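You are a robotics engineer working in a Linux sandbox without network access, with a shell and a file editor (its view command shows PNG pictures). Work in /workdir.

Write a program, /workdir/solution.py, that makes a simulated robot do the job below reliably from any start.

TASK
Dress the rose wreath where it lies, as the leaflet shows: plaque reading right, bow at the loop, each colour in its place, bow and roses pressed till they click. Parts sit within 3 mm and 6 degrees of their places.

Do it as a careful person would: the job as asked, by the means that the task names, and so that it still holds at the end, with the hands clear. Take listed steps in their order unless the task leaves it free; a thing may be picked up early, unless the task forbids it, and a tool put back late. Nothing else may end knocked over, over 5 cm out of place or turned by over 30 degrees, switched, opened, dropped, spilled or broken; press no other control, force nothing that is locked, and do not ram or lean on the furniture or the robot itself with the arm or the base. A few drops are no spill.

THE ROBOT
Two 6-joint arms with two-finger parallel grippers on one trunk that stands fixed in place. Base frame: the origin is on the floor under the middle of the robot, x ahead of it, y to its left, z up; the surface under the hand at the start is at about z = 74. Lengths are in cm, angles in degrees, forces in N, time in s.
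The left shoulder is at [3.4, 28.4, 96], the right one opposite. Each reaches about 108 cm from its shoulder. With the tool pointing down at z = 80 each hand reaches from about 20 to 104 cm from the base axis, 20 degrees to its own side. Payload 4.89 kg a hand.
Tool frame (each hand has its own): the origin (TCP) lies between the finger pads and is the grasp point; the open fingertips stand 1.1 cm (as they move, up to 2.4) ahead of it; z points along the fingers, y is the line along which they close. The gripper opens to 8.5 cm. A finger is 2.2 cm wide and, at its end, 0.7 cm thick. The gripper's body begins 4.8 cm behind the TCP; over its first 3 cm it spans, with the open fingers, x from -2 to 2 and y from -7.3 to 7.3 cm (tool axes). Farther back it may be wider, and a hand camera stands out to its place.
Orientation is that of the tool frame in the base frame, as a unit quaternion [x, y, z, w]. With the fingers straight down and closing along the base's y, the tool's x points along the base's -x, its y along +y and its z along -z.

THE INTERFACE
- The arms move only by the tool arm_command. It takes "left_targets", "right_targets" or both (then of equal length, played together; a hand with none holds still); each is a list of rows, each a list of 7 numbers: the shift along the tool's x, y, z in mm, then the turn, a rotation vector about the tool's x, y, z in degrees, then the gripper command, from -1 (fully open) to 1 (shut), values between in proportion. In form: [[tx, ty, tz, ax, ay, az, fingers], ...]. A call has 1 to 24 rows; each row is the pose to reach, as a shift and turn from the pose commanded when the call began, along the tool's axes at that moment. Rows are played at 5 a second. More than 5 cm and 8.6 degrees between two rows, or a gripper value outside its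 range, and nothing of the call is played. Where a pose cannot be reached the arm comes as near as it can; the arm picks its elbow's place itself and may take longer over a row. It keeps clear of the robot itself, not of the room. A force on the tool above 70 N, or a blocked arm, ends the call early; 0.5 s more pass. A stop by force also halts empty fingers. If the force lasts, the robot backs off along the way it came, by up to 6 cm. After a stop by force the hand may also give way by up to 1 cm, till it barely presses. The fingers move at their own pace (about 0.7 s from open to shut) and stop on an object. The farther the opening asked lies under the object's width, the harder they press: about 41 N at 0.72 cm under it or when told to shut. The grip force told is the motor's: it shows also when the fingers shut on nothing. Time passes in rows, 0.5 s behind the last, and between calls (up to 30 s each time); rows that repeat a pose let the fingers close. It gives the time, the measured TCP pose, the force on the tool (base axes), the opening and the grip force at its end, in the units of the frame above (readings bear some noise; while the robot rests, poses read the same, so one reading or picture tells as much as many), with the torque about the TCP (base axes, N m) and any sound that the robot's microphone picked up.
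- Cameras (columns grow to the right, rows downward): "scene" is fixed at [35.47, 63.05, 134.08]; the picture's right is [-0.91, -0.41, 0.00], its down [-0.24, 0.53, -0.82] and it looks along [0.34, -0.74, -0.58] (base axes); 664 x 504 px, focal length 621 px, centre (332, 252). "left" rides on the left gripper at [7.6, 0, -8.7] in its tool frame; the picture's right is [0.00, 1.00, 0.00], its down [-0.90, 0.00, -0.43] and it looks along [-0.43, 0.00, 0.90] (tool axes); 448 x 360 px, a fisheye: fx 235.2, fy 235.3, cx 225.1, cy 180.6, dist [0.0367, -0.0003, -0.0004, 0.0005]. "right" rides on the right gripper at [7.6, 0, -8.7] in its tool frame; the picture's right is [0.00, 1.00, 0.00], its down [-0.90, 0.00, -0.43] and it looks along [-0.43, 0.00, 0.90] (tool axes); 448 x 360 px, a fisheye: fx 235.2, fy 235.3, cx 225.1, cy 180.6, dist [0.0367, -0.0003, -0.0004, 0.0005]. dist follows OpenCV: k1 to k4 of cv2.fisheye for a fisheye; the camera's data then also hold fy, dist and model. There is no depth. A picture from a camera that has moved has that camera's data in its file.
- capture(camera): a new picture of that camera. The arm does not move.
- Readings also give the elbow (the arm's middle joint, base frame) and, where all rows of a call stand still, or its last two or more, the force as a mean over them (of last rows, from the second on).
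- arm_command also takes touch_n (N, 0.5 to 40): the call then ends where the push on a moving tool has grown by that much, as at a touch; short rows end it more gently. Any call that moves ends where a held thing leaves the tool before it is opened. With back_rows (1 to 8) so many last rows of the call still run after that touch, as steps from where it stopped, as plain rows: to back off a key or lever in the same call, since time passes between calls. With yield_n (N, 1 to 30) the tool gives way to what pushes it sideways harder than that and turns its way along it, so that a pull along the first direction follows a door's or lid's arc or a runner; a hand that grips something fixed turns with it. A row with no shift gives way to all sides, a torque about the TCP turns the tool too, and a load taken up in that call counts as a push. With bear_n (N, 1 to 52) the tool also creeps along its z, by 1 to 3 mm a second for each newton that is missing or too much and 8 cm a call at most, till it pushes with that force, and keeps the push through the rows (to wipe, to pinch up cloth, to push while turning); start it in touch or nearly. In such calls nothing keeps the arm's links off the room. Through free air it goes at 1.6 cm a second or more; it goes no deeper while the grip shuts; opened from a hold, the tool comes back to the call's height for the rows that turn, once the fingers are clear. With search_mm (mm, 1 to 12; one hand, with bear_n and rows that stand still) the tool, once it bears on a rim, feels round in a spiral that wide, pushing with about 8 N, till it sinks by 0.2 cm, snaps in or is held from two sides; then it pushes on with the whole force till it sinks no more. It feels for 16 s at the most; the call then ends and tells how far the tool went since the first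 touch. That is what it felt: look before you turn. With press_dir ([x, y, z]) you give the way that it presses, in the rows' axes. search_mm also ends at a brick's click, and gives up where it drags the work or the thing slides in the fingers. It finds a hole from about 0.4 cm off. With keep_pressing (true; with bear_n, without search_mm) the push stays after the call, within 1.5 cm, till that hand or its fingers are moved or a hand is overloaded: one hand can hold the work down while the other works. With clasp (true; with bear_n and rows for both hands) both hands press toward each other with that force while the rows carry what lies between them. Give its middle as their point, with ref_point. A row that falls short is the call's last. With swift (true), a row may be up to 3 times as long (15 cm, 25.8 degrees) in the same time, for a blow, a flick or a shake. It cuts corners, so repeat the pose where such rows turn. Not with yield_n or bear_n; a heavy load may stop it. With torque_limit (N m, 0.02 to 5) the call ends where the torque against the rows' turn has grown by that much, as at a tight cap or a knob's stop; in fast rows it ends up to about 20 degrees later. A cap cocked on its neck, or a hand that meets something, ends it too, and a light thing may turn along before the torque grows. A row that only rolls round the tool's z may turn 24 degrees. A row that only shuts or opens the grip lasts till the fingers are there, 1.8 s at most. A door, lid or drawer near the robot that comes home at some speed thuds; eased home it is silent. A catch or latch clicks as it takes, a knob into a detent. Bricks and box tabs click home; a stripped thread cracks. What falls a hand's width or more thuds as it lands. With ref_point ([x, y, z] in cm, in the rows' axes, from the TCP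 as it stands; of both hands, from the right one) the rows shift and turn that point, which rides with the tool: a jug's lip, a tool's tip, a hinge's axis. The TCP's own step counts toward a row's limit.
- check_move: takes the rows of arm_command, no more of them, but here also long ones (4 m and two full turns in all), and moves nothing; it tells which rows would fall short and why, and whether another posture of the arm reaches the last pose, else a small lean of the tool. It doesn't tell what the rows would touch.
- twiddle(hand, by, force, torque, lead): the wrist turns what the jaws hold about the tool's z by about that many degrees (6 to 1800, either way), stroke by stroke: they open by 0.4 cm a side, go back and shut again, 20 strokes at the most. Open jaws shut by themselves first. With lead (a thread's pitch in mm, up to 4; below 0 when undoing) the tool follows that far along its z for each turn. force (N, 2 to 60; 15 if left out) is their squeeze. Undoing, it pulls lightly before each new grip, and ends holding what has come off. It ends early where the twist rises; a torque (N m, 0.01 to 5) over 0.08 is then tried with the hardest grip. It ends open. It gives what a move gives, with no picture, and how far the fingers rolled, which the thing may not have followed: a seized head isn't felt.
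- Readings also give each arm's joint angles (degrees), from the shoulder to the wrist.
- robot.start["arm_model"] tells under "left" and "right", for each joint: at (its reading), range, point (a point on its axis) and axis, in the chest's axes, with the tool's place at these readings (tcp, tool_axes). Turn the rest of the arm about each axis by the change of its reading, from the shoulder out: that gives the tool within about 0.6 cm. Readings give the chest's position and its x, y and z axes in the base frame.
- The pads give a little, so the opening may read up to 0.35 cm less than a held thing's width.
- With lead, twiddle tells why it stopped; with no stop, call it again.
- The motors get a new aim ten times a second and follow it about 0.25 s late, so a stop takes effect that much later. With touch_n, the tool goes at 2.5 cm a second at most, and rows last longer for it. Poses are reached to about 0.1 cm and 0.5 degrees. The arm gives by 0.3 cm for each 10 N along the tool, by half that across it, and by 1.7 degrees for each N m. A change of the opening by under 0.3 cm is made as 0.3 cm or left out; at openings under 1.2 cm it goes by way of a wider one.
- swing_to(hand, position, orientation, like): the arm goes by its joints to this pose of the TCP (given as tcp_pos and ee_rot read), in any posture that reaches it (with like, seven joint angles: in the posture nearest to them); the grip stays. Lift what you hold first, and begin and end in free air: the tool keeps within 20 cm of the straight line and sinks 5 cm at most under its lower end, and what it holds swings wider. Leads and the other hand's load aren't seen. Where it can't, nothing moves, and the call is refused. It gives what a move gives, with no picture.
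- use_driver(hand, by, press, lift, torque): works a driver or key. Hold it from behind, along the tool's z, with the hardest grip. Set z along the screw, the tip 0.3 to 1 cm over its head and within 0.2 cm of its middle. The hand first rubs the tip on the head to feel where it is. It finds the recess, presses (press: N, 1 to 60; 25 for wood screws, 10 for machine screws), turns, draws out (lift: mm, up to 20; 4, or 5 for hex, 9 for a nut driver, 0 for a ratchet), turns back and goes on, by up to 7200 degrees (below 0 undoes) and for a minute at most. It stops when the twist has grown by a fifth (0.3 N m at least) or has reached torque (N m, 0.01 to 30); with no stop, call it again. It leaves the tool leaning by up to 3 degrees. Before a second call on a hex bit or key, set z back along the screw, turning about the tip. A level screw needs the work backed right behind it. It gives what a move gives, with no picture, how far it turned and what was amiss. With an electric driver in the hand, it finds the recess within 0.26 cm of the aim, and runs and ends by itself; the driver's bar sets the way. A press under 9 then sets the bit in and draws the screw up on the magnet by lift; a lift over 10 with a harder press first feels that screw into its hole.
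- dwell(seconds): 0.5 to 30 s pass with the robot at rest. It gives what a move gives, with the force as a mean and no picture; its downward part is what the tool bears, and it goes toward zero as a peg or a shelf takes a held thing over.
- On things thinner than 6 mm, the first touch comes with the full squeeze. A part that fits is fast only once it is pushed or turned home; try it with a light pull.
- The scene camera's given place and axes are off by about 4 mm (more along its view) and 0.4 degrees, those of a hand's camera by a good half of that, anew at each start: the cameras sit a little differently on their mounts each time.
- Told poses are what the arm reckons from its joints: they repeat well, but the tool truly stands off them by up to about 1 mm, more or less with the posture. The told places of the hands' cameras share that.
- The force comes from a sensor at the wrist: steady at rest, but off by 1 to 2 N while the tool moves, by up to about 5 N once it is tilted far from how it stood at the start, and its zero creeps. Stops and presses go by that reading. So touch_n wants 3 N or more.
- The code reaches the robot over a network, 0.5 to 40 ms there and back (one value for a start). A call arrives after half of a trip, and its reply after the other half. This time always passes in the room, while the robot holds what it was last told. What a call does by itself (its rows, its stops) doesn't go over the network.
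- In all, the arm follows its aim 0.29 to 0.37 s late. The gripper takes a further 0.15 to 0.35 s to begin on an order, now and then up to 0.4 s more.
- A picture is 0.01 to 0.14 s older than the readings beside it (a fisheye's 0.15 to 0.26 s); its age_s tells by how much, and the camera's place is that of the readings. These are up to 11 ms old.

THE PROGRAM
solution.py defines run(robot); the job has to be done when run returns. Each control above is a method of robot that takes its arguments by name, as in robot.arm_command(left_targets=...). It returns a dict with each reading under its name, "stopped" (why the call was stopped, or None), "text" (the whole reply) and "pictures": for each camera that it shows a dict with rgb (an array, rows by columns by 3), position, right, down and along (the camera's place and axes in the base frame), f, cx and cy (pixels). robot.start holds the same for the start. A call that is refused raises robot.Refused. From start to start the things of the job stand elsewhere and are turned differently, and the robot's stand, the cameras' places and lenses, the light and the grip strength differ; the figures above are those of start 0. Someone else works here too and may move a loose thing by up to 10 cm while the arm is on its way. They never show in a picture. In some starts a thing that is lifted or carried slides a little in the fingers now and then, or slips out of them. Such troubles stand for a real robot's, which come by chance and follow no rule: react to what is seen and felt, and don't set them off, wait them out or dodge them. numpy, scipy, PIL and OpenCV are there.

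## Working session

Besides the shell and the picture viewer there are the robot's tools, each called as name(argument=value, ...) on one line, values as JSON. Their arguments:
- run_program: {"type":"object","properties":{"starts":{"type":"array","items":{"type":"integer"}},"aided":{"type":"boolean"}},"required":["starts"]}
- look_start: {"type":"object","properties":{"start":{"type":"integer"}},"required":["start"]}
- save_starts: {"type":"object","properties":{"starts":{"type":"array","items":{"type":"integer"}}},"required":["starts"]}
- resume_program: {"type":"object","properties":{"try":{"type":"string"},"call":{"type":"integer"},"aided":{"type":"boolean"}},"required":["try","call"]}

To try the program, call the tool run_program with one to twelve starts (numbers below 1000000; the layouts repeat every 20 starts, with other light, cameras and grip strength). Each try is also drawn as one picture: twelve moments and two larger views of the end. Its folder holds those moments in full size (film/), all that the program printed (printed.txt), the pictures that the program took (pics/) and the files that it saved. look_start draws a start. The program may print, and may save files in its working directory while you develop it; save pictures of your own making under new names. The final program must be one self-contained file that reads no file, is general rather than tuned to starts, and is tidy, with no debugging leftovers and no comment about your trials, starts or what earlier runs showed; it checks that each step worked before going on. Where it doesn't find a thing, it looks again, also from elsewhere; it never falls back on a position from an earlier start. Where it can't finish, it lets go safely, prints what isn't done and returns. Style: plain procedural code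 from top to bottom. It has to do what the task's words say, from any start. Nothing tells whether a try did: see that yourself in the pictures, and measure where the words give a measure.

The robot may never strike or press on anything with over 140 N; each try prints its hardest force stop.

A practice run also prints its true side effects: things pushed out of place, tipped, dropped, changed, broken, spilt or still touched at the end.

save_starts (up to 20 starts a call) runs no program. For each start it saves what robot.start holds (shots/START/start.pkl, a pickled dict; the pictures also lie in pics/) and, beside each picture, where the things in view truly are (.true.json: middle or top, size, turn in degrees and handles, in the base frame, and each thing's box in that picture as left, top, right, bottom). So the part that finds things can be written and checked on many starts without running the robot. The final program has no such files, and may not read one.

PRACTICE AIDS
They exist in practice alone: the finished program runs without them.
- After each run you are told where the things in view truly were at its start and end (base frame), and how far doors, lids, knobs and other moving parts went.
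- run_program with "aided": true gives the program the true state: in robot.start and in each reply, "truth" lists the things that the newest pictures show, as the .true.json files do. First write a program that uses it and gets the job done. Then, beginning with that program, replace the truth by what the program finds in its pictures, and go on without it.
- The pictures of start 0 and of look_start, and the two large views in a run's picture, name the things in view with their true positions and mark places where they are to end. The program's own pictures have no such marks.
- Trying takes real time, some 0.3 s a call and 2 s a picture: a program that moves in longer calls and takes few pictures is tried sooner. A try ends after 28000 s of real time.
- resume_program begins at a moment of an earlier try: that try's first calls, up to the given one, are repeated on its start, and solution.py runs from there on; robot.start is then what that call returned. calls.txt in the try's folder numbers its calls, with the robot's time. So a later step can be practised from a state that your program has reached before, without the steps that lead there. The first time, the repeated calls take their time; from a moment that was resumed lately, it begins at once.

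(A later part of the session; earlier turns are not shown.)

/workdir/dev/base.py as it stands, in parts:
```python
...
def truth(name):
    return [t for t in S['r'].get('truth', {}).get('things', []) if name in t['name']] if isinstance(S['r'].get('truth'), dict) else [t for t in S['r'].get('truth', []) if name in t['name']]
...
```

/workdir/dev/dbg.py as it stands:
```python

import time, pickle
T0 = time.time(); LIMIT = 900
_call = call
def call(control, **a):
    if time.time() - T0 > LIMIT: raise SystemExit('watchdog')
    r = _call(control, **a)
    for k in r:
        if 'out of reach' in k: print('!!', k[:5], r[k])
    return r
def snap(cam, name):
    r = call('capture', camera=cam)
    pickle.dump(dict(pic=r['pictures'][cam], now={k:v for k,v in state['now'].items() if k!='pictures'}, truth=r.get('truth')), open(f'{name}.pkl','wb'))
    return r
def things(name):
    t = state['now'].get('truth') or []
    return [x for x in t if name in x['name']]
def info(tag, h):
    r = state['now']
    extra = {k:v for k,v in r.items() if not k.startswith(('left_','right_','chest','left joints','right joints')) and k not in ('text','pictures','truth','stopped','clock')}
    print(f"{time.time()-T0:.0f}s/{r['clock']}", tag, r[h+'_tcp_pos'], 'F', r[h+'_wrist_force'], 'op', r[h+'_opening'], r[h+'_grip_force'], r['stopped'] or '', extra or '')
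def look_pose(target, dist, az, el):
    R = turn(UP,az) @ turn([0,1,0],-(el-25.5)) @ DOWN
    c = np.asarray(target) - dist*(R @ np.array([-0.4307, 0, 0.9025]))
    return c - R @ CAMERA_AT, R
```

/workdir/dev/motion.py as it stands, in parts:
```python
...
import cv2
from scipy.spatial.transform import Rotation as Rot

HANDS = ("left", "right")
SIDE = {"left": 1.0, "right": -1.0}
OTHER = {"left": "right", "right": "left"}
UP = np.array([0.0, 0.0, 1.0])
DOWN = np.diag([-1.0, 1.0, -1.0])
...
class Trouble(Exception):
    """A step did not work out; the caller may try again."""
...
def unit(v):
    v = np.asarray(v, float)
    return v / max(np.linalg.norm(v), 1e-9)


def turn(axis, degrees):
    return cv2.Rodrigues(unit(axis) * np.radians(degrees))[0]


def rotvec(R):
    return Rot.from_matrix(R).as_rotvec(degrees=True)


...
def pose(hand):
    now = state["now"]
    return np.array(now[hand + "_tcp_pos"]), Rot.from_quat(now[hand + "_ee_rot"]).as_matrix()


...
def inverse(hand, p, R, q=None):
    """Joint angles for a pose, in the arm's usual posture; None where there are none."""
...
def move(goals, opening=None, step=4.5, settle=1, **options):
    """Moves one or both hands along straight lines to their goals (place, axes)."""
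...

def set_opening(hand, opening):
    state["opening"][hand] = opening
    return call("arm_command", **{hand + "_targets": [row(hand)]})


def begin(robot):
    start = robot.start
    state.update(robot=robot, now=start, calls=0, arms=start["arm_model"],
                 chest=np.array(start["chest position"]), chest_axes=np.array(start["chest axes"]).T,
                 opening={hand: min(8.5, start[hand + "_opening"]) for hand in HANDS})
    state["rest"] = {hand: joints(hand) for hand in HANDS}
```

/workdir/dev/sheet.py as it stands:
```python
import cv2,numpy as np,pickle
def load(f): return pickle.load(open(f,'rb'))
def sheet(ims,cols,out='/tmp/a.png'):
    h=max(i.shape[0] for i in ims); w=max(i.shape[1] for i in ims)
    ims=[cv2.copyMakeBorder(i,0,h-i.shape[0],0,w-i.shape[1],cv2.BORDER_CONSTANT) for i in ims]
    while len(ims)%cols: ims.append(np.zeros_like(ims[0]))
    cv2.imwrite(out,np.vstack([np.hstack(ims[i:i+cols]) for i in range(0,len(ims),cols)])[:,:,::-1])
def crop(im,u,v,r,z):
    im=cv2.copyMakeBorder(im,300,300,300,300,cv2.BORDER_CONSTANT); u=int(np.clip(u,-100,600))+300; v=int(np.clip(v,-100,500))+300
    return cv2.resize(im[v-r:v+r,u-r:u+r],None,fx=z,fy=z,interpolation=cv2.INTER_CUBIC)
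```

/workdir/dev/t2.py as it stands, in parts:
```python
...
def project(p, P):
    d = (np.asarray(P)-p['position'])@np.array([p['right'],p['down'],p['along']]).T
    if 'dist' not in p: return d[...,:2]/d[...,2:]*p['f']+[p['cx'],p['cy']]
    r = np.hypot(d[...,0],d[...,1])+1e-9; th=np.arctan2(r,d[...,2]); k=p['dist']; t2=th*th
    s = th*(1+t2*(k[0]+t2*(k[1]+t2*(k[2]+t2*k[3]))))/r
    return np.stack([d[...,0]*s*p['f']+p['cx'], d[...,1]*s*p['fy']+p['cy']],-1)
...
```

View /tmp/a.png

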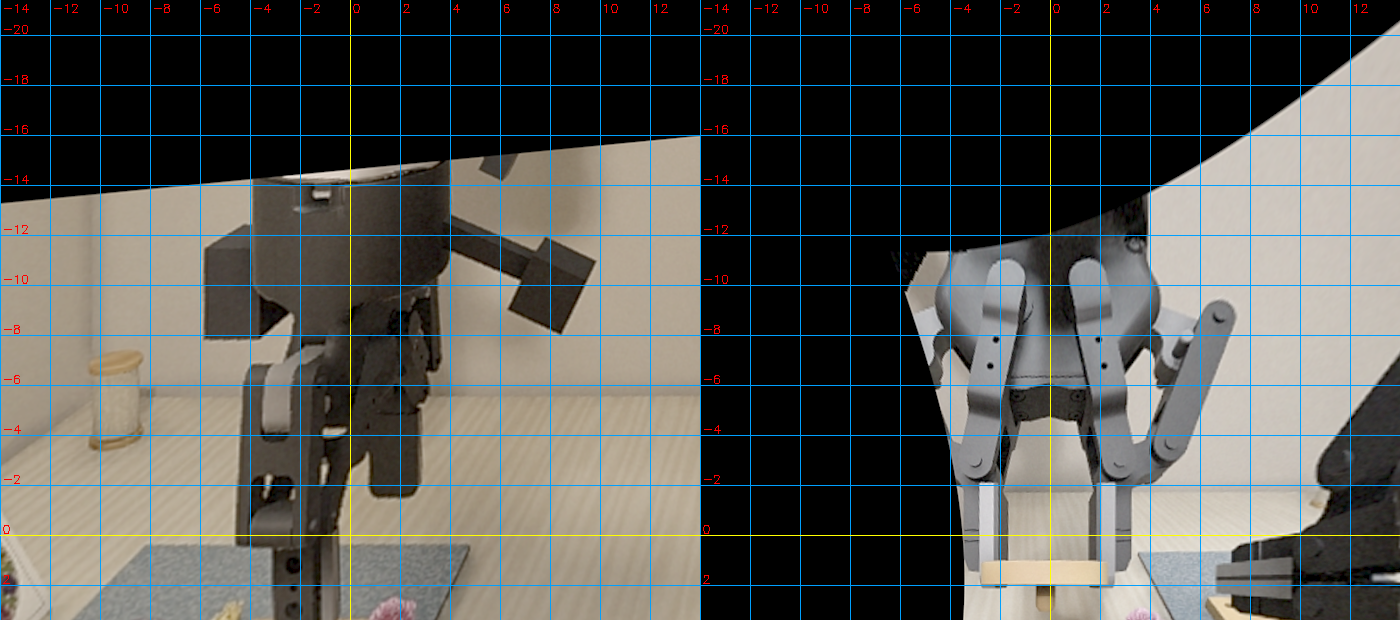

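View /tmp/b.png

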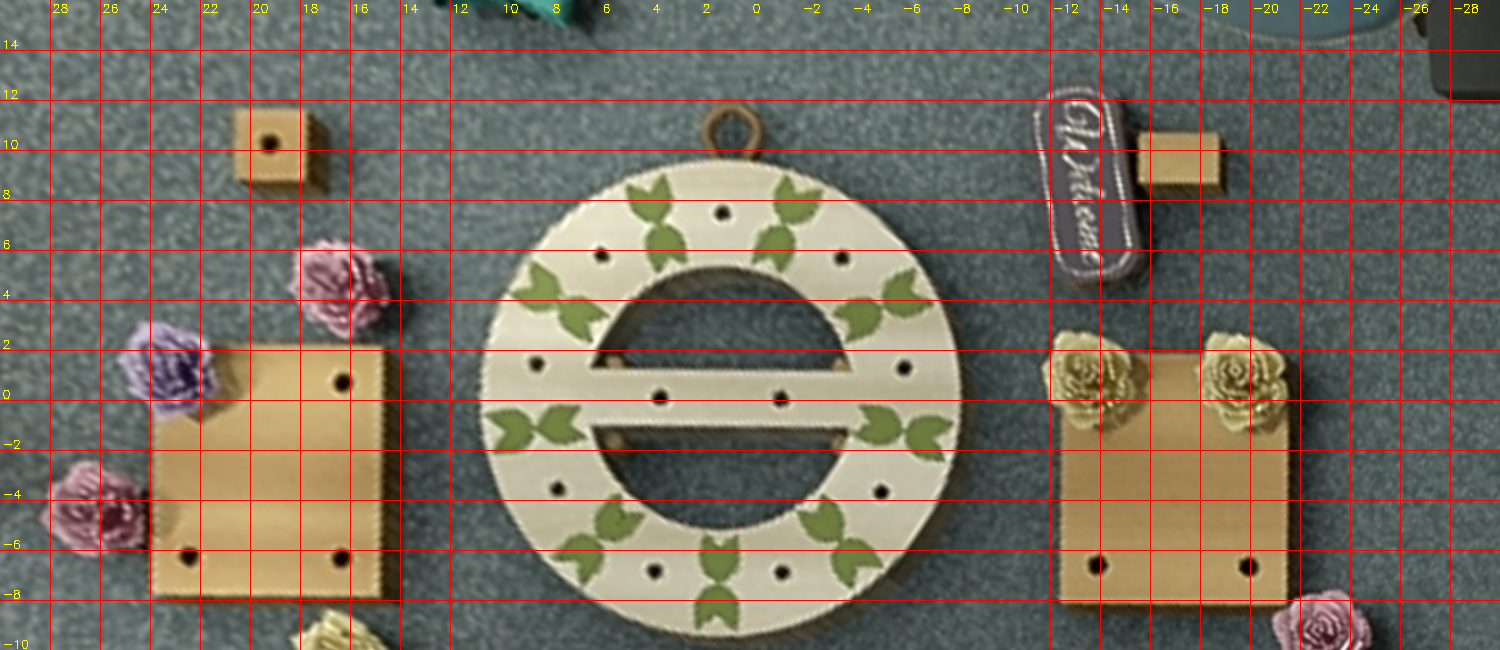

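```bash
cd /workdir/dev && python3 - <<'EOF'
s=open('motion.py').read()
old=s[s.index('def go('):s.index('def set_opening')]
new='''def miss(goals):
    """How far the hands are from their goals, in cm; ten degrees count as one."""
    return max(max(np.linalg.norm(p - pose(hand)[0]), np.linalg.norm(rotvec(pose(hand)[1].T @ R)) / 10)
               for hand, (p, R) in goals.items())


def go(goals, opening=None, step=4.5, settle=1, within=0.6):
    """A move through free air, corrected once if need be, and checked for having arrived."""
    reply = move(goals, opening, step, settle)
    if not reply["stopped"] and within < miss(goals) < 2.5:
        reply = move(goals, None, step, settle)
    if reply["stopped"] or miss(goals) > max(within, 1.0):
        raise Trouble(f"a hand did not get to its goal ({reply['stopped'] or 'out of reach'})")


'''
open('motion.py','w').write(s.replace(old,new))
EOF
cat > e4.py <<'EOF'
def ok(h,p,R):
    q=inverse(h,p,R); return q is not None and q[2]>14
def reachable(h,p,R):
    p=np.array(p,float)
    for i in range(15):
        if ok(h,p,R): break
        p=p+unit([6-p[0],SIDE[h]*42-p[1],0])*1.5
    return p,R
def run(robot):
    global LIMIT
    LIMIT=420
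    begin(robot)
    T=robot.start['truth']; pickle.dump(T,open('truth.pkl','wb'))
    C=np.array([t for t in T if 'ring' in t['name']][0]['centre'])+[-1.4,0,0]; C[2]=76.2
    park=lambda h:(np.array([C[0]-18,SIDE[h]*36+C[1],96.]),DOWN)
    for k,dx in enumerate((2,-16)):
        go({h:reachable(h,C+[dx+7.6,SIDE[h]*23,19],DOWN) for h in HANDS})
        for h in HANDS: snap(h,f'over_{h}_{k}')
    for h in HANDS:
        o=OTHER[h]
        for k,(az,el) in enumerate(((-SIDE[h]*75,45),(0,30),(SIDE[h]*75,45))):
            g={h:reachable(h,*look_pose(C,20,az,el))}
            if k==0: g[o]=park(o)
            try: go(g,settle=2); snap(h,f'cal_{h}_{k}')
            except Trouble as e: print(e)
        parts=[t for t in T if 'board' not in t['name'] and 'ring' not in t['name'] and ('rose' in t['name'] or 'bow' in t['name'] or 'plaque' in t['name']) and (t['centre'][1]-C[1])*SIDE[h]>0]
        parts.sort(key=lambda t:(-('rose' not in t['name']),-t['tilt'],t['centre'][2]))
        for t in parts[:3 if parts[2]['tilt'] else 2]:
            P=np.array(t['centre']); i=T.index(t)
            for k,(dx,dy) in enumerate(((-1,-9),(-10,0),(-1,9))):
                try: go({h:reachable(h,[P[0]+dx+7.6,P[1]+dy,83.5],DOWN)},settle=2); snap(h,f'part_{i}_{k}')
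                except Trouble as e: print(e)
        go({h:park(h)})
    info('end','left')
EOF
cat motion.py dbg.py e4.py > ../solution.py
```

```text
(no output)
```

run_program(starts=[1,2,9,11,14,15], aided=true)

```text
start 1: the program ran to its end; ended at 51 s after 44 calls; force stops 0; side effects: none; picture: runs/005_start1/film.png
truly, at the start (base frame, cm): welcome plaque middle [83.4, -21.0, 75.5], turned -19.0 degrees; pink wreath rose middle [65.3, -30.3, 75.8], turned 106.0 degrees; yellow wreath rose middle [64.4, 8.5, 76.5], turned -90.0 degrees; purple wreath rose middle [71.4, 14.5, 76.5], turned -90.0 degrees; pink wreath rose middle [71.4, 8.5, 76.5], turned -90.0 degrees; yellow wreath rose middle [71.4, -27.5, 76.5], turned -90.0 degrees; purple wreath rose middle [57.6, -23.8, 75.4], turned -153.0 degrees; pink wreath rose middle [62.3, 22.4, 76.2], turned 97.0 degrees; yellow wreath rose middle [71.4, -21.5, 76.5], turned -90.0 degrees; card bow middle [77.9, 14.5, 75.9], turned -52.0 degrees; wreath ring middle [72.3, -6.5, 75.5], turned -90.0 degrees; wreath project board middle [73.9, -6.5, 75.0], turned -90.0 degrees
truly, at the end (base frame, cm): welcome plaque middle [83.4, -21.0, 75.5], turned -19.0 degrees; pink wreath rose middle [65.3, -30.3, 75.8], turned 106.0 degrees; yellow wreath rose middle [64.4, 8.5, 76.5], turned -90.0 degrees; purple wreath rose middle [71.4, 14.5, 76.5], turned -90.0 degrees; pink wreath rose middle [71.4, 8.5, 76.5], turned -90.0 degrees; purple wreath rose middle [57.6, -23.8, 75.4], turned -153.0 degrees; pink wreath rose middle [62.3, 22.4, 76.2], turned 97.0 degrees; yellow wreath rose middle [71.4, -21.5, 76.5], turned -90.0 degrees; card bow middle [77.9, 14.5, 75.9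], turned -52.0 degrees
68s/50.7 end [52.98, 29.47, 95.99] F [-0.9, -1.1, 0.4] op 8.53 0.1

start 2: the program ran to its end; ended at 61 s after 50 calls; force stops 0; side effects: none; picture: runs/005_start2/film.png
truly, at the start (base frame, cm): welcome plaque middle [76.8, -7.4, 75.5], turned -179.0 degrees; pink wreath rose middle [52.0, -8.7, 75.4], turned -49.0 degrees; yellow wreath rose middle [51.8, 25.1, 75.4], turned -129.0 degrees; purple wreath rose middle [66.4, 29.5, 76.5], turned -90.0 degrees; pink wreath rose middle [66.4, 23.5, 76.5], turned -90.0 degrees; yellow wreath rose middle [69.2, -12.6, 75.8], turned -131.0 degrees; purple wreath rose middle [59.4, -6.5, 76.5], turned -90.0 degrees; pink wreath rose middle [59.4, 34.1, 76.2], turned -74.0 degrees; yellow wreath rose middle [69.3, -5.0, 75.8], turned -78.0 degrees; card bow middle [79.3, 29.7, 75.9], turned -42.0 degrees; wreath ring middle [67.3, 8.5, 75.5], turned -90.0 degrees; wreath project board middle [68.9, 8.5, 75.0], turned -90.0 degrees
truly, at the end (base frame, cm): welcome plaque middle [76.8, -7.4, 75.5], turned -179.0 degrees; pink wreath rose middle [52.0, -8.7, 75.4], turned -49.0 degrees; yellow wreath rose middle [51.8, 25.1, 75.4], turned -129.0 degrees; purple wreath rose middle [66.4, 29.5, 76.5], turned -90.0 degrees; pink wreath rose middle [66.4, 23.5, 76.5], turned -90.0 degrees; yellow wreath rose middle [69.2, -12.6, 75.8], turned -131.0 degrees; purple wreath rose middle [59.4, -6.5, 76.5], turned -90.0 degrees; pink wreath rose middle [59.4, 34.1, 76.2], turned -74.0 degrees; yellow wreath rose middle [69.3, -5.0, 75.8], turned -78.0 degrees; card bow middle [79.3, 29.7, 75.9], turned -42.0 degrees
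80s/60.9 end [47.92, 44.52, 96.03] F [0.1, 0.4, -0.3] op 8.51 0.2

start 9: the program ran to its end; ended at 51 s after 44 calls; force stops 0; side effects: none; picture: runs/005_start9/film.png
truly, at the start (base frame, cm): welcome plaque middle [81.6, -17.1, 75.5], turned 11.0 degrees; pink wreath rose middle [64.8, -26.2, 76.2], turned -88.0 degrees; yellow wreath rose middle [57.6, 21.5, 75.3], turned -67.0 degrees; purple wreath rose middle [71.4, 24.5, 76.5], turned -90.0 degrees; pink wreath rose middle [71.4, 18.5, 76.5], turned -90.0 degrees; yellow wreath rose middle [71.4, -17.5, 76.5], turned -90.0 degrees; purple wreath rose middle [60.8, -11.5, 76.2], turned 134.0 degrees; pink wreath rose middle [64.4, 24.5, 76.5], turned -90.0 degrees; yellow wreath rose middle [71.4, -11.5, 76.5], turned -90.0 degrees; card bow middle [76.5, 24.5, 76.4], turned 72.0 degrees; wreath ring middle [72.3, 3.5, 75.5], turned -90.0 degrees; wreath project board middle [73.9, 3.5, 75.0], turned -90.0 degrees
truly, at the end (base frame, cm): welcome plaque middle [81.6, -17.1, 75.5], turned 11.0 degrees; pink wreath rose middle [64.8, -26.2, 76.2], turned -88.0 degrees; yellow wreath rose middle [57.6, 21.5, 75.3], turned -67.0 degrees; purple wreath rose middle [71.4, 24.5, 76.5], turned -90.0 degrees; pink wreath rose middle [71.4, 18.5, 76.5], turned -90.0 degrees; yellow wreath rose middle [71.4, -17.5, 76.5], turned -90.0 degrees; purple wreath rose middle [60.8, -11.5, 76.2], turned 134.0 degrees; pink wreath rose middle [64.4, 24.5, 76.5], turned -90.0 degrees; yellow wreath rose middle [71.4, -11.5, 76.5], turned -90.0 degrees; card bow middle [76.5, 24.5, 76.4], turned 72.0 degrees
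70s/50.6 end [52.91, 39.47, 96.01] F [0.3, 0.1, 0.6] op 8.51 0.1

start 11: the program ran to its end; ended at 51 s after 44 calls; force stops 0; side effects: none; picture: runs/005_start11/film.png
truly, at the start (base frame, cm): welcome plaque middle [87.6, -7.4, 75.5], turned 179.0 degrees; pink wreath rose middle [64.0, -8.4, 76.2], turned 11.0 degrees; yellow wreath rose middle [69.4, 23.5, 76.5], turned -90.0 degrees; purple wreath rose middle [76.4, 29.5, 76.5], turned -90.0 degrees; pink wreath rose middle [76.4, 23.5, 76.5], turned -90.0 degrees; yellow wreath rose middle [76.4, -12.5, 76.5], turned -90.0 degrees; purple wreath rose middle [69.4, -6.5, 76.5], turned -90.0 degrees; pink wreath rose middle [68.6, 33.9, 76.2], turned 81.0 degrees; yellow wreath rose middle [76.4, -6.5, 76.5], turned -90.0 degrees; card bow middle [85.3, 23.2, 75.9], turned -102.0 degrees; wreath ring middle [77.3, 8.5, 75.5], turned -90.0 degrees; wreath project board middle [78.9, 8.5, 75.0], turned -90.0 degrees
truly, at the end (base frame, cm): welcome plaque middle [87.6, -7.4, 75.5], turned 179.0 degrees; pink wreath rose middle [64.0, -8.4, 76.2], turned 11.0 degrees; yellow wreath rose middle [69.4, 23.5, 76.5], turned -90.0 degrees; purple wreath rose middle [76.4, 29.5, 76.5], turned -90.0 degrees; pink wreath rose middle [76.4, 23.5, 76.5], turned -90.0 degrees; yellow wreath rose middle [76.4, -12.5, 76.5], turned -90.0 degrees; purple wreath rose middle [69.4, -6.5, 76.5], turned -90.0 degrees; pink wreath rose middle [68.6, 33.9, 76.2], turned 81.0 degrees; yellow wreath rose middle [76.4, -6.5, 76.5], turned -90.0 degrees; card bow middle [85.3, 23.2, 75.9], turned -102.0 degrees
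67s/51.4 end [57.91, 44.5, 96.03] F [0.0, -0.1, -0.3] op 8.53 0.0

start 14: the program ran to its end; ended at 53 s after 44 calls; force stops 0; side effects: none; picture: runs/005_start14/film.png
truly, at the start (base frame, cm): welcome plaque middle [80.5, -8.7, 75.5], turned 55.0 degrees; pink wreath rose middle [60.0, -15.6, 76.2], turned -78.0 degrees; yellow wreath rose middle [52.9, 20.9, 75.4], turned -110.0 degrees; purple wreath rose middle [66.4, 29.5, 76.5], turned -90.0 degrees; pink wreath rose middle [66.4, 23.5, 76.5], turned -90.0 degrees; yellow wreath rose middle [66.4, -12.5, 76.5], turned -90.0 degrees; purple wreath rose middle [52.6, -10.1, 75.3], turned -99.0 degrees; pink wreath rose middle [59.4, 29.5, 76.5], turned -90.0 degrees; yellow wreath rose middle [69.8, -5.8, 76.2], turned 45.0 degrees; card bow middle [75.1, 30.8, 76.4], turned 3.0 degrees; wreath ring middle [67.3, 8.5, 75.5], turned -90.0 degrees; wreath project board middle [68.9, 8.5, 75.0], turned -90.0 degrees
truly, at the end (base frame, cm): welcome plaque middle [80.5, -8.7, 75.5], turned 55.0 degrees; pink wreath rose middle [60.0, -15.6, 76.2], turned -78.0 degrees; yellow wreath rose middle [52.9, 20.9, 75.4], turned -110.0 degrees; purple wreath rose middle [66.4, 29.5, 76.5], turned -90.0 degrees; pink wreath rose middle [66.4, 23.5, 76.5], turned -90.0 degrees; yellow wreath rose middle [66.4, -12.5, 76.5], turned -90.0 degrees; purple wreath rose middle [52.6, -10.1, 75.3], turned -99.0 degrees; pink wreath rose middle [59.4, 29.5, 76.5], turned -90.0 degrees; yellow wreath rose middle [69.8, -5.8, 76.2], turned 45.0 degrees; card bow middle [75.1, 30.8, 76.4], turned 3.0 degrees
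67s/52.9 end [47.91, 44.47, 96.02] F [-0.1, 0.3, 0.1] op 8.53 0.2

start 15: the program ran to its end; ended at 57 s after 50 calls; force stops 0; side effects: none; picture: runs/005_start15/film.png
truly, at the start (base frame, cm): welcome plaque middle [77.2, 1.1, 75.5], turned 89.0 degrees; pink wreath rose middle [54.4, -12.5, 76.5], turned -90.0 degrees; yellow wreath rose middle [56.7, 20.7, 75.8], turned -5.0 degrees; purple wreath rose middle [61.4, 29.5, 76.5], turned -90.0 degrees; pink wreath rose middle [61.4, 23.5, 76.5], turned -90.0 degrees; yellow wreath rose middle [61.4, -12.5, 76.5], turned -90.0 degrees; purple wreath rose middle [50.4, -7.1, 76.2], turned 10.0 degrees; pink wreath rose middle [48.6, 31.2, 75.4], turned 127.0 degrees; yellow wreath rose middle [65.5, -5.0, 76.2], turned -67.0 degrees; card bow middle [72.9, 23.1, 76.4], turned -103.0 degrees; wreath ring middle [62.3, 8.5, 75.5], turned -90.0 degrees; wreath project board middle [63.9, 8.5, 75.0], turned -90.0 degrees
truly, at the end (base frame, cm): welcome plaque middle [77.2, 1.1, 75.5], turned 89.0 degrees; pink wreath rose middle [54.4, -12.5, 76.5], turned -90.0 degrees; yellow wreath rose middle [56.7, 20.7, 75.8], turned -5.0 degrees; purple wreath rose middle [61.4, 29.5, 76.5], turned -90.0 degrees; pink wreath rose middle [61.4, 23.5, 76.5], turned -90.0 degrees; purple wreath rose middle [50.4, -7.1, 76.2], turned 10.0 degrees; pink wreath rose middle [48.6, 31.2, 75.4], turned 127.0 degrees; yellow wreath rose middle [65.5, -5.0, 76.2], turned -67.0 degrees; card bow middle [72.9, 23.1, 76.4], turned -103.0 degrees
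76s/56.5 end [42.9, 44.52, 96.02] F [-0.3, 0.3, 0.2] op 8.51 0.0
```

```bash
cd /workdir; ls runs; for d in runs/00[5-9]* runs/01*; do echo $d; cut -c1-200 $d/printed.txt; done
```

```text
002_start0
003_start13
004_start13
005_start1
005_start11
005_start14
005_start15
005_start2
005_start9
runs/005_start1
68s/50.7 end [52.98, 29.47, 95.99] F [-0.9, -1.1, 0.4] op 8.53 0.1  
runs/005_start11
67s/51.4 end [57.91, 44.5, 96.03] F [0.0, -0.1, -0.3] op 8.53 0.0  
runs/005_start14
67s/52.9 end [47.91, 44.47, 96.02] F [-0.1, 0.3, 0.1] op 8.53 0.2  
runs/005_start15
76s/56.5 end [42.9, 44.52, 96.02] F [-0.3, 0.3, 0.2] op 8.51 0.0  
runs/005_start2
80s/60.9 end [47.92, 44.52, 96.03] F [0.1, 0.4, -0.3] op 8.51 0.2  
runs/005_start9
70s/50.6 end [52.91, 39.47, 96.01] F [0.3, 0.1, 0.6] op 8.51 0.1  
runs/01*cut: 'runs/01*/printed.txt': No such file or directory
```

```bash
cd /workdir/dev; cat > t4.py <<'EOF'
from t2 import *; from sheet import *; import glob,sys
def views(name,r,z,filt=lambda t:True):
    out=[]
    for d in sorted(glob.glob('../runs/005_*')):
        T=load(d+'/truth.pkl')
        for i,t in enumerate(T):
            if name in t['name'] and filt(t) and glob.glob(f'{d}/part_{i}_0.pkl'):
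                for k in range(3):
                    p=load(f'{d}/part_{i}_{k}.pkl')['pic']; u,v=project(p,t['centre'])
                    im=crop(p['rgb'],u,v,r,z).copy(); cv2.putText(im,f"{d[12:]} t{t['tilt']} y{t['yaw']:.0f}",(2,12),0,.45,(255,0,0)); out.append(im)
    return out
sheet(views('bow',55,2),6); sheet(views('rose',36,2.2,lambda t:t['tilt']>0),9,'/tmp/b.png'); sheet(views('plaque',70,1.5),6,'/tmp/c.png')
EOF
python3 t4.py
```

```text
(no output)
```

View /tmp/a.png

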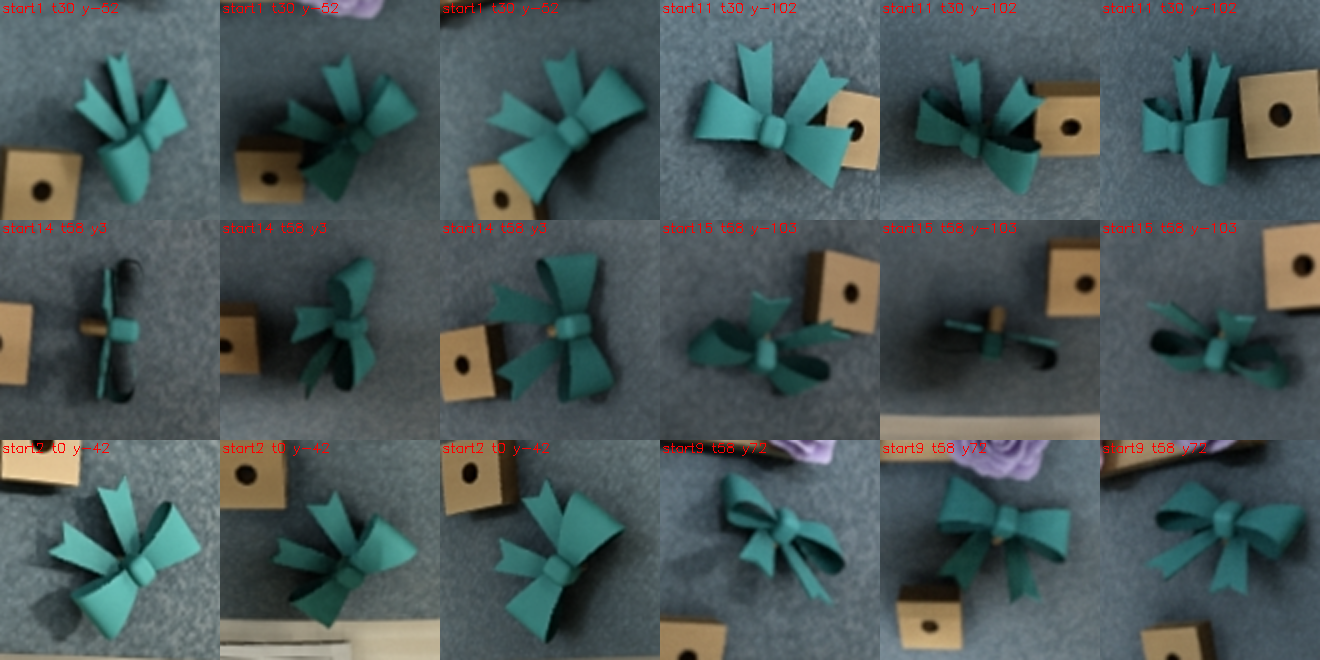

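View /tmp/b.png

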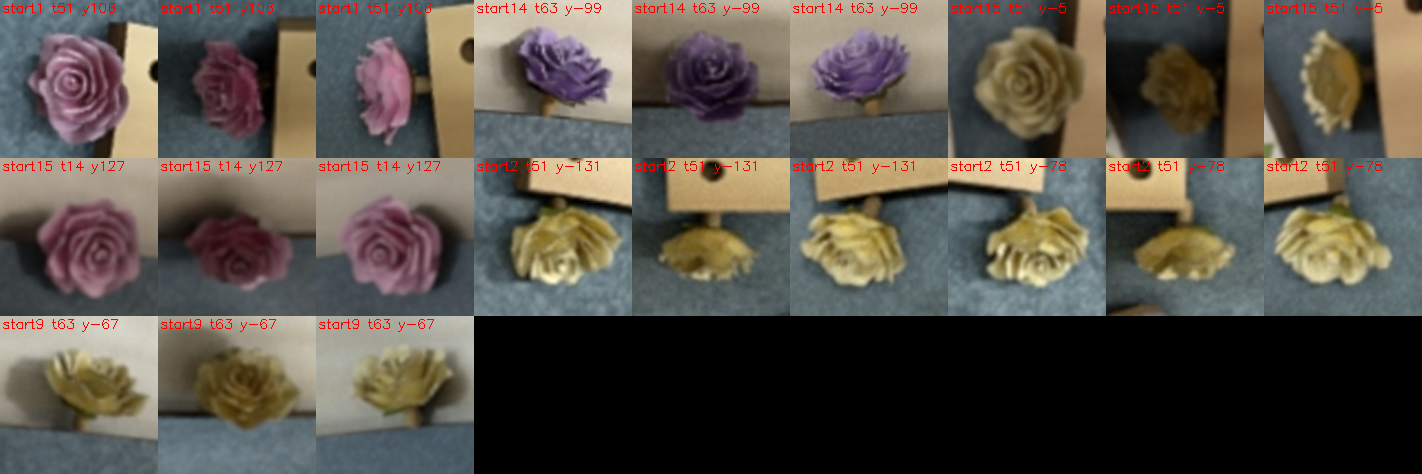

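View /tmp/c.png

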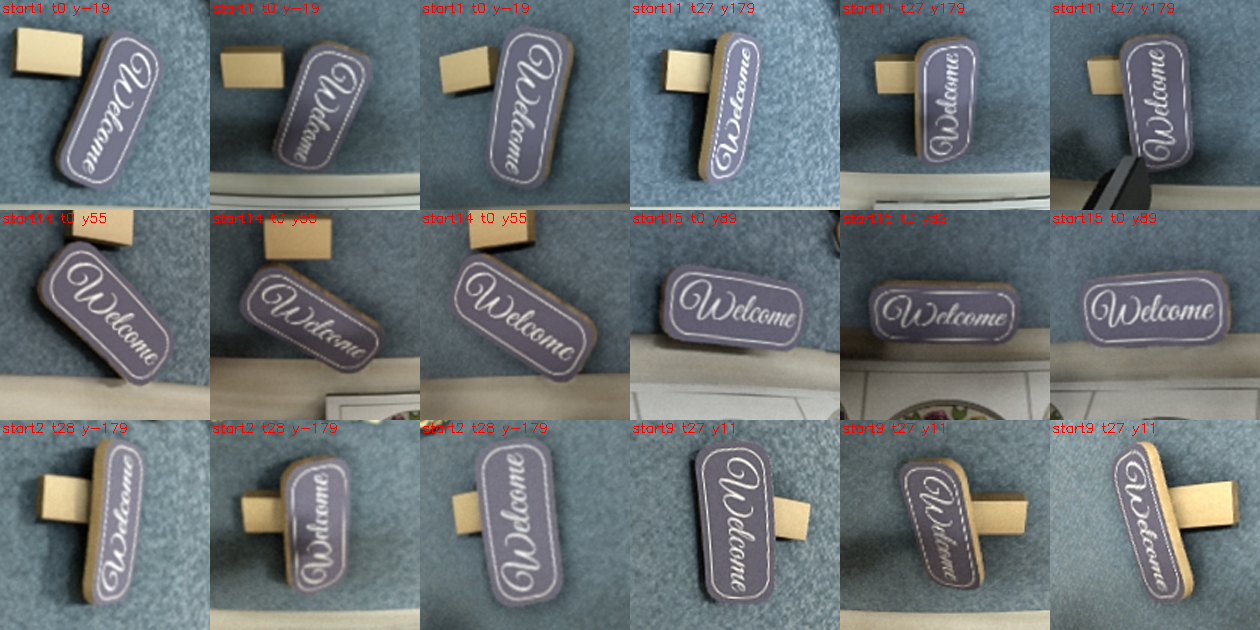

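```bash
cd /workdir/dev
cat > vision.py <<'EOF'


# ---------------------------------------------------------------- cameras

def corrected(raw, fix):
    """A picture with its camera's place and axes, put right by the mount's error (shift, turn)."""
    axes = np.array([raw["right"], raw["down"], raw["along"]]).T
    return dict(raw, raw=raw, at=raw["position"] + axes @ fix[:3],
                axes=axes @ Rot.from_rotvec(fix[3:], degrees=True).as_matrix())


def project(pic, points):
    d = (np.asarray(points) - pic["at"]) @ pic["axes"]
    side = np.hypot(d[..., 0], d[..., 1]) + 1e-9
    off = np.arctan2(side, d[..., 2])
    if "dist" in pic:
        scale = off * np.polyval([*pic["dist"][::-1], 1.0], off * off) / side
    else:
        scale = np.tan(np.minimum(off, 1.5)) / side
    return d[..., :2] * scale[..., None] * [pic["f"], pic.get("fy", pic["f"])] + [pic["cx"], pic["cy"]]


def sample(image, uv):
    uv = uv.astype(np.float32)
    return cv2.remap(image, uv[..., 0], uv[..., 1], cv2.INTER_LINEAR)


def level_grid(middle, half, cell):
    """Points of a level square round the middle; rows run along x, columns along y."""
    steps = np.arange(-round(half / cell), round(half / cell) + 1) * cell
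    x, y = np.meshgrid(steps, steps, indexing="ij")
    return np.asarray(middle) + np.stack([x, y, 0 * x], -1)


def blur(image, sigma):
    return cv2.GaussianBlur(image.astype(np.float32), (0, 0), sigma)


def log_grey(pic):
    return np.log(pic["rgb"].astype(np.float32).mean(2) + 12)


# ---------------------------------------------------------------- the ring

HOLES = np.array([[7.5 * np.cos(a), -7.5 * np.sin(a), 0] for a in np.radians(40 * np.arange(9))]
                 + [[0, 2.4, 0], [0, -2.4, 0]])


def on_ring(ring, points):
    """Base-frame places of points given in the ring's frame: x to the loop, z = 0 on its top."""
    return np.asarray(points, float) @ turn(UP, ring[3]).T + ring[:3]


def rough_ring(pics, top):
    """The ring's middle: a light band with green leaves round a dark inside. None if it isn't seen."""
    grid = level_grid([65, 0, top], 50, 0.4)
    r = np.linalg.norm(level_grid([0, 0, 0], 12, 0.4), axis=-1)
    band, inside, outside = [(m / m.sum()).astype(np.float32) for m in
                             ((r > 5.8) & (r < 9), r < 4.6, (r > 10.2) & (r < 11.5))]
    total = 0
    for pic in pics:
        uv = project(pic, grid)
        rgb = np.log(sample(pic["rgb"], uv).astype(np.float32) + 12)
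        green = np.minimum(rgb[..., 1] - rgb[..., 0], rgb[..., 1] - rgb[..., 2])
        grey = np.maximum(rgb.mean(2), np.log(50))
        light = np.minimum(cv2.filter2D(grey, -1, band - inside), cv2.filter2D(grey, -1, band - outside))
        leaves = cv2.filter2D(np.clip(green - blur(green, 8), 0, 0.2), -1, band)
        total = total + np.maximum(light, 0) * leaves
    best = np.unravel_index(np.argmax(total), total.shape)
    return grid[best] if total[best] > 0.003 else None


def darkness(pic, grid):
    """How much each grid point looks like a small dark hole with light wood all round it."""
    grey = sample(log_grey(pic), project(pic, grid))
    soft = blur(grey, 1.0)
    around = [np.roll(soft, (round(5.5 * np.cos(a)), round(5.5 * np.sin(a))), (0, 1)) for a in np.arange(12) * np.pi / 6]
    return np.clip(np.min(around, 0) - soft, 0, 0.8)


def match_ring(pics, middle):
    """The ring's place and turn, from the pattern of its holes."""
    grid = level_grid(middle, 12, 0.1)
    dark = blur(sum(cv2.dilate(darkness(pic, grid), np.ones((5, 5), np.uint8)) for pic in pics), 1.5) / len(pics)
    best = (-1, None)
    for yaw in np.arange(-180, 180, 1.0):
        cells = np.round(HOLES @ turn(UP, yaw).T * 10).astype(int) + 120
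        score = sum(dark[i - 30:i + 31, j - 30:j + 31] for i, j, _ in cells) / len(HOLES)
        i, j = np.unravel_index(np.argmax(score), score.shape)
        if score[i, j] > best[0]:
            best = (score[i, j], np.r_[grid[i + 90, j + 90], yaw])
    return best[1] if best[0] > 0.15 else None


def hole_pixel(pic, place, reach):
    """Where the hole near this place lies in the picture; None if it isn't plainly seen."""
    grid = level_grid(place, 1.6, 0.1)
    dark = darkness(pic, grid) * (np.linalg.norm(grid - place, axis=-1) <= reach)
    if dark.max() < 0.3:
        return None
    spot = grid[np.unravel_index(np.argmax(blur(dark, 1.0)), dark.shape)]
    for _ in range(2):
        grid = level_grid(spot, 0.6, 0.04)
        grey = sample(pic["rgb"].astype(np.float32).mean(2), project(pic, grid))
        r = np.linalg.norm(grid - spot, axis=-1)
        light = np.median(grey[(r > 0.45) & (r < 0.6)])
        weight = np.clip((light - grey) / (light - grey[r < 0.3].min() + 1e-6), 0.25, 0.6) - 0.25
        weight *= r < 0.45
        spot = np.tensordot(weight, grid, 2) / max(weight.sum(), 1e-9)
    return project(pic, spot) if 0.12 < np.count_nonzero(weight) * 0.04 ** 2 < 0.5 else None


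def fit_ring(pics, ring, fixes, free):
    """Fits the ring, and the mounts of the cameras named in free, to the holes seen in the pictures."""
    for reach in (0.9, 0.4):
        sights = []
        for pic in pics:
            pic = corrected(pic["raw"], fixes[pic["hand"]])
            found = [(k, hole_pixel(pic, place, reach)) for k, place in enumerate(on_ring(ring, HOLES))]
            found = [(k, uv) for k, uv in found if uv is not None]
            if len(found) >= 3:
                sights.append((pic, [k for k, _ in found], np.array([uv for _, uv in found])))
        if len(sights) < len(pics) - len(free):
            raise Trouble("the ring's holes are not seen")

        def misfit(x):
            mounts = dict(fixes, **{hand: x[4 + 6 * i:10 + 6 * i] for i, hand in enumerate(free)})
            errors = [project(corrected(pic["raw"], mounts[pic["hand"]]), on_ring(x[:4], HOLES[ks])) - uv
                      for pic, ks, uv in sights]
            return np.r_[np.concatenate(errors).ravel(), x[4:]]
        fit = least_squares(misfit, np.concatenate([ring] + [fixes[hand] for hand in free]), loss="soft_l1", f_scale=0.7)
        ring, fixes = fit.x[:4], dict(fixes, **{hand: fit.x[4 + 6 * i:10 + 6 * i] for i, hand in enumerate(free)})
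    return ring, fixes, np.sqrt(np.mean(fit.fun ** 2))
EOF
sed -i 's/^from scipy.spatial.transform import Rotation as Rot$/from scipy.optimize import least_squares\nfrom scipy.spatial.transform import Rotation as Rot/' motion.py
cat > t5.py <<'EOF'
exec(open('motion.py').read()); exec(open('vision.py').read())
from sheet import *; import glob,json,time
np.set_printoptions(precision=2,suppress=True,linewidth=200)
Z=np.zeros(6)
for s in range(20):
    d=load(f'../shots/{s}/start.pkl'); T=json.load(open(f'../shots/{s}/pics/000_scene.true.json'))['things']
    C=np.array([t for t in T if 'ring' in t['name']][0]['centre'])+[-1.4,0,.7]
    r=rough_ring([corrected(p,Z) for p in d['pictures'].values()],76.2); print(s,None if r is None else (r-C)[:2],end=' ')
print()
for d in sorted(glob.glob('../runs/005_*')):
    T=load(d+'/truth.pkl'); C=np.array([t for t in T if 'ring' in t['name']][0]['centre'])+[-1.4,0,.7]
    pics=[corrected(dict(load(f'{d}/cal_{h}_{k}.pkl')['pic'],hand=h),Z) for h in HANDS for k in range(3)]
    t=time.time(); r=match_ring(pics,C+[.7,-.6,0])
    ring,fx,e=fit_ring(pics,r,{h:Z for h in HANDS},HANDS); print(d[8:],r-np.r_[C,0],ring-np.r_[C,0],fx['left'],fx['right'],round(e,2),round(time.time()-t,1))
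    pickle.dump((ring,fx),open(d+'/cal.pkl','wb'))
    for h in HANDS:
        r2,f2,e=fit_ring([p for p in pics if p['hand']==h],r,{h:Z for h in HANDS},[h]); print('    ',h,r2-np.r_[C,0],f2[h],round(e,2))
EOF
python3 t5.py
```

```text
0 [-0.1 -0.1] 1 [0.5 0.1] 2 [-0.1  0.3] 3 [-0.1 -0.5] 4 [ 0.1 -0.1] 5 [0.1 0.1] 6 [ 0.1 -0.1] 7 [-0.1 -0.1] 8 [0.3 0.1] 9 [0.1 0.1] 10 [0.5 0.5] 11 [-0.1 -0.5] 12 [-0.3  0.1] 13 [ 0.1 -0.1] 14 [ 0.3 -0.1] 15 [ 0.1 -0.1] 16 [-0.3 -0.3] 17 [0.1 0.9] 18 [ 0.1 -0.1] 19 [-0.3  0.3] 
005_start1 [0.1 0.1 0.  0. ] [ 0.03  0.02 -0.04  0.04] [-0.32 -0.23  0.01  0.01 -0.06 -0.02] [-0.12 -0.07 -0.3   0.15  0.07 -0.09] 0.3 1.8
     left [-0.    0.02  0.04  0.  ] [-0.31 -0.19 -0.05  0.04 -0.08  0.  ] 0.16
     right [ 0.07  0.02 -0.11 -0.04] [-0.11 -0.12 -0.23  0.1   0.03 -0.02] 0.15
005_start11 [-0.1 -0.1  0.   0. ] [-0.01 -0.05  0.04  0.66] [-0.01 -0.03  0.55 -0.13  0.49 -0.36] [-0.14  0.08 -1.11 -0.37  0.67 -0.51] 0.43 1.7
     left [-0.04  0.   -0.03 -0.  ] [ 0.15 -0.1   0.6  -0.16  0.11  0.15] 0.22
     right [ 0.03 -0.11  0.16 -0.03] [-0.02  0.21 -1.22 -0.29  0.22  0.04] 0.2
005_start14 [ 0.  -0.1  0.   0. ] [-0.01  0.03 -0.04 -0.09] [ 0.2  -0.13 -0.07 -0.12  0.14  0.21] [-0.02 -0.05  0.06  0.32  0.29  0.06] 0.39 1.7
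     left [ 0.01  0.08 -0.07 -0.02] [ 0.2  -0.14 -0.04 -0.12  0.23  0.18] 0.18
     right [-0.04 -0.02  0.03 -0.2 ] [-0.01 -0.03  0.01  0.3   0.2   0.13] 0.16
005_start15 [-0.1  0.1  0.   0. ] [-0.01  0.01  0.03 -0.27] [-0.12 -0.07 -0.21 -0.03  0.04  0.15] [ 0.06  0.28 -0.18 -0.31  0.11  0.08] 0.35 1.8
     left [-0.03  0.06  0.06 -0.34] [-0.09 -0.04 -0.23  0.    0.02  0.19] 0.2
     right [-0.   -0.05 -0.01 -0.25] [ 0.05  0.26 -0.14 -0.29  0.07  0.05] 0.17
005_start2 [0. 0. 0. 0.] [-0.02 -0.02  0.    0.26] [-0.11 -0.   -0.08 -0.1  -0.02 -0.07] [-0.01  0.    0.22 -0.13  0.25 -0.24] 0.59 1.8
     left [-0.11 -0.02 -0.03  0.3 ] [-0.14 -0.02 -0.1   0.02  0.03 -0.11] 0.2
     right [ 0.06 -0.02  0.05  0.04] [ 0.01  0.03  0.23 -0.24  0.16 -0.07] 0.17
005_start9 [0.  0.1 0.  0. ] [ 0.01  0.03 -0.05 -0.36] [-0.09 -0.   -0.13 -0.1  -0.04 -0.13] [ 0.    0.03 -0.12  0.09 -0.05  0.42] 0.72 1.9
     left [ 0.05  0.15 -0.08 -0.5 ] [-0.04  0.04 -0.11 -0.03 -0.02  0.05] 0.25
     right [-0.03 -0.07 -0.11  0.07] [-0.13 -0.04 -0.07  0.06  0.16  0.06] 0.15
```

```bash
cd /workdir/dev; cat > t6.py <<'EOF'
exec(open('motion.py').read()); exec(open('vision.py').read())
from sheet import *; import glob,json,time
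np.set_printoptions(precision=2,suppress=True,linewidth=200)
def uvl(pic,P):
    uv=project(pic,P); ok=(uv[...,0]>15)&(uv[...,0]<433)&(uv[...,1]>15)&((uv[...,1]<205)|((abs(uv[...,0]-225)<65)&(uv[...,1]<300)))
    l=np.log(sample(blur(pic['rgb'],.8),uv)+6)[ok]; return np.c_[l[:,0]-l[:,1],l[:,2]-l[:,1],l.mean(1)]
S={}
for d in sorted(glob.glob('../runs/005_*')):
    T=load(d+'/truth.pkl'); ring,fx=load(d+'/cal.pkl')
    for h in HANDS:
        fs=[f for f in glob.glob(d+'/*_*.pkl')]
        pics=[]
        for f in fs:
            x=load(f); p=x['pic']; hh=min(HANDS,key=lambda k:np.linalg.norm(np.array(x['now'][k+'_tcp_pos'])-p['position']))
            if hh==h: pics.append(corrected(p,fx[h]))
        white=on_ring(ring,[[1.0*a,b,0] for a in(-.7,.7) for b in (-4,-3.5,-1,0,1,3.5,4)]+[[x*f,y*f,0] for x,y,_ in HOLES[:9] for f in (.8,.88,1.12,1.2)])[None]
        board=on_ring(ring,[[11.5*np.cos(a),11.5*np.sin(a),-1.4] for a in np.linspace(.3,6,40)])[None]
        cal=[corrected(load(f'{d}/cal_{h}_{k}.pkl')['pic'],fx[h]) for k in range(3)]
        W=np.median(np.concatenate([uvl(p,white) for p in cal]),0); B=np.median(np.concatenate([uvl(p,board) for p in cal]),0)
        print(d[12:],h,'white',W,'board-white',B-W)
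        ref=np.r_[(W+B)[:2]/2,0]
        for p in pics:
            add=lambda n,x: S.setdefault(n,[]).append(x-ref)
            add('white',uvl(p,white)); add('board',uvl(p,board))
            add('table',uvl(p,level_grid(on_ring(ring,[-22,0,-2.2]),3,.6)));add('table',uvl(p,level_grid(on_ring(ring,[-22,SIDE[h]*20,-2.2]),3,.6)))
            add('block',uvl(p,level_grid(on_ring(ring,[-3,SIDE[h]*18,0]),1.2,.3)))
            add('leaf',uvl(p,on_ring(ring,[[r*np.cos(a),r*np.sin(a),0] for a in np.radians(20+40*np.arange(9)) for r in (6.6,8.1)])[None]))
            for t in T:
                n=t['name'].split(); c=np.array(t['centre'])
                if np.linalg.norm(c-p['at'])>32: continue
                if n[-1]=='rose': add(n[0],uvl(p,level_grid(c+[0,0,.4],.6,.2)))
                if n[-1]=='plaque': add('plaque',uvl(p,level_grid(c+[0,0,.7],1,.2)))
                if n[-1]=='bow' and t['tilt']<40: add('bow',uvl(p,level_grid(c+[0,0,.4]+turn(UP,t['yaw']+90)@[1,0,0],.3,.1)))
im=np.full((800,900,3),255,np.uint8)
col=dict(white=(150,150,150),board=(0,100,200),table=(0,0,0),block=(255,100,0),leaf=(0,200,0),pink=(255,0,150),purple=(120,0,255),yellow=(220,200,0),plaque=(100,60,60),bow=(0,200,200))
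for n,x in S.items():
    x=np.concatenate(x); print(n,len(x),np.percentile(x[:,0],[3,25,50,75,97]),np.percentile(x[:,1],[3,25,50,75,97]),np.exp(np.percentile(x[:,2],[3,50,97])).round())
    for a in x[np.random.permutation(len(x))[:1500]]: cv2.circle(im,(int(450+a[0]*400),int(330-a[1]*400)),1,col[n],-1)
for k in np.arange(-1,1.1,.2): cv2.line(im,(int(450+k*400),0),(int(450+k*400),800),(200,200,200)); cv2.line(im,(0,int(330-k*400)),(900,int(330-k*400)),(200,200,200)); cv2.putText(im,f'{k:.1f}',(int(450+k*400),12),0,.4,(0,0,0)); cv2.putText(im,f'{k:.1f}',(0,int(330-k*400)),0,.4,(0,0,0))
sheet([im],1)
EOF
python3 t6.py
```

```text
start1 left white [ 0.02 -0.11  5.14] board-white [-0.17  0.14 -0.6 ]
start1 right white [-0.   -0.08  5.23] board-white [-0.17  0.14 -0.58]
start11 left white [ 0.02 -0.08  5.33] board-white [-0.17  0.14 -0.61]
start11 right white [-0.   -0.05  5.31] board-white [-0.17  0.14 -0.59]
start14 left white [ 0.07 -0.12  5.1 ] board-white [-0.16  0.14 -0.58]
start14 right white [ 0.06 -0.11  5.09] board-white [-0.16  0.14 -0.56]
start15 left white [ 0.08 -0.11  5.11] board-white [-0.16  0.15 -0.57]
start15 right white [ 0.03 -0.08  5.08] board-white [-0.15  0.14 -0.54]
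start2 left white [ 0.05 -0.12  5.29] board-white [-0.15  0.12 -0.53]
start2 right white [ 0.02 -0.1   5.31] board-white [-0.15  0.12 -0.58]
start9 left white [ 0.02 -0.07  5.22] board-white [-0.16  0.13 -0.58]
start9 right white [ 0.04 -0.11  5.39] board-white [-0.15  0.13 -0.56]
white 3641 [0.04 0.06 0.07 0.08 0.12] [-0.13 -0.07 -0.05 -0.03 -0.01] [120. 199. 258.]
board 2635 [-0.13 -0.11 -0.09 -0.06  0.06] [-0.14  0.06  0.08  0.09  0.11] [ 65. 108. 192.]
table 6260 [0.06 0.06 0.07 0.07 0.09] [-0.1  -0.08 -0.07 -0.06 -0.05] [153. 191. 239.]
block 6467 [0.16 0.19 0.22 0.24 0.31] [-0.48 -0.35 -0.3  -0.25 -0.19] [ 81. 149. 213.]
leaf 1254 [-0.11 -0.09 -0.08 -0.07 -0.05] [-0.71 -0.55 -0.49 -0.46 -0.38] [ 60. 113. 159.]
plaque 4601 [0.05 0.06 0.07 0.08 0.12] [0.01 0.07 0.1  0.14 0.17] [ 79. 130. 192.]
pink 4138 [0.32 0.41 0.48 0.58 0.81] [0.13 0.16 0.19 0.22 0.3 ] [ 48. 100. 162.]
yellow 5763 [0.12 0.16 0.19 0.23 0.33] [-0.99 -0.68 -0.53 -0.42 -0.3 ] [ 44. 102. 175.]
purple 3329 [0.14 0.18 0.22 0.27 0.41] [0.23 0.32 0.37 0.44 0.64] [ 41.  93. 159.]
bow 784 [-0.93 -0.77 -0.71 -0.63 -0.55] [-0.08 -0.    0.01  0.01  0.03] [ 25.  99. 154.]
```

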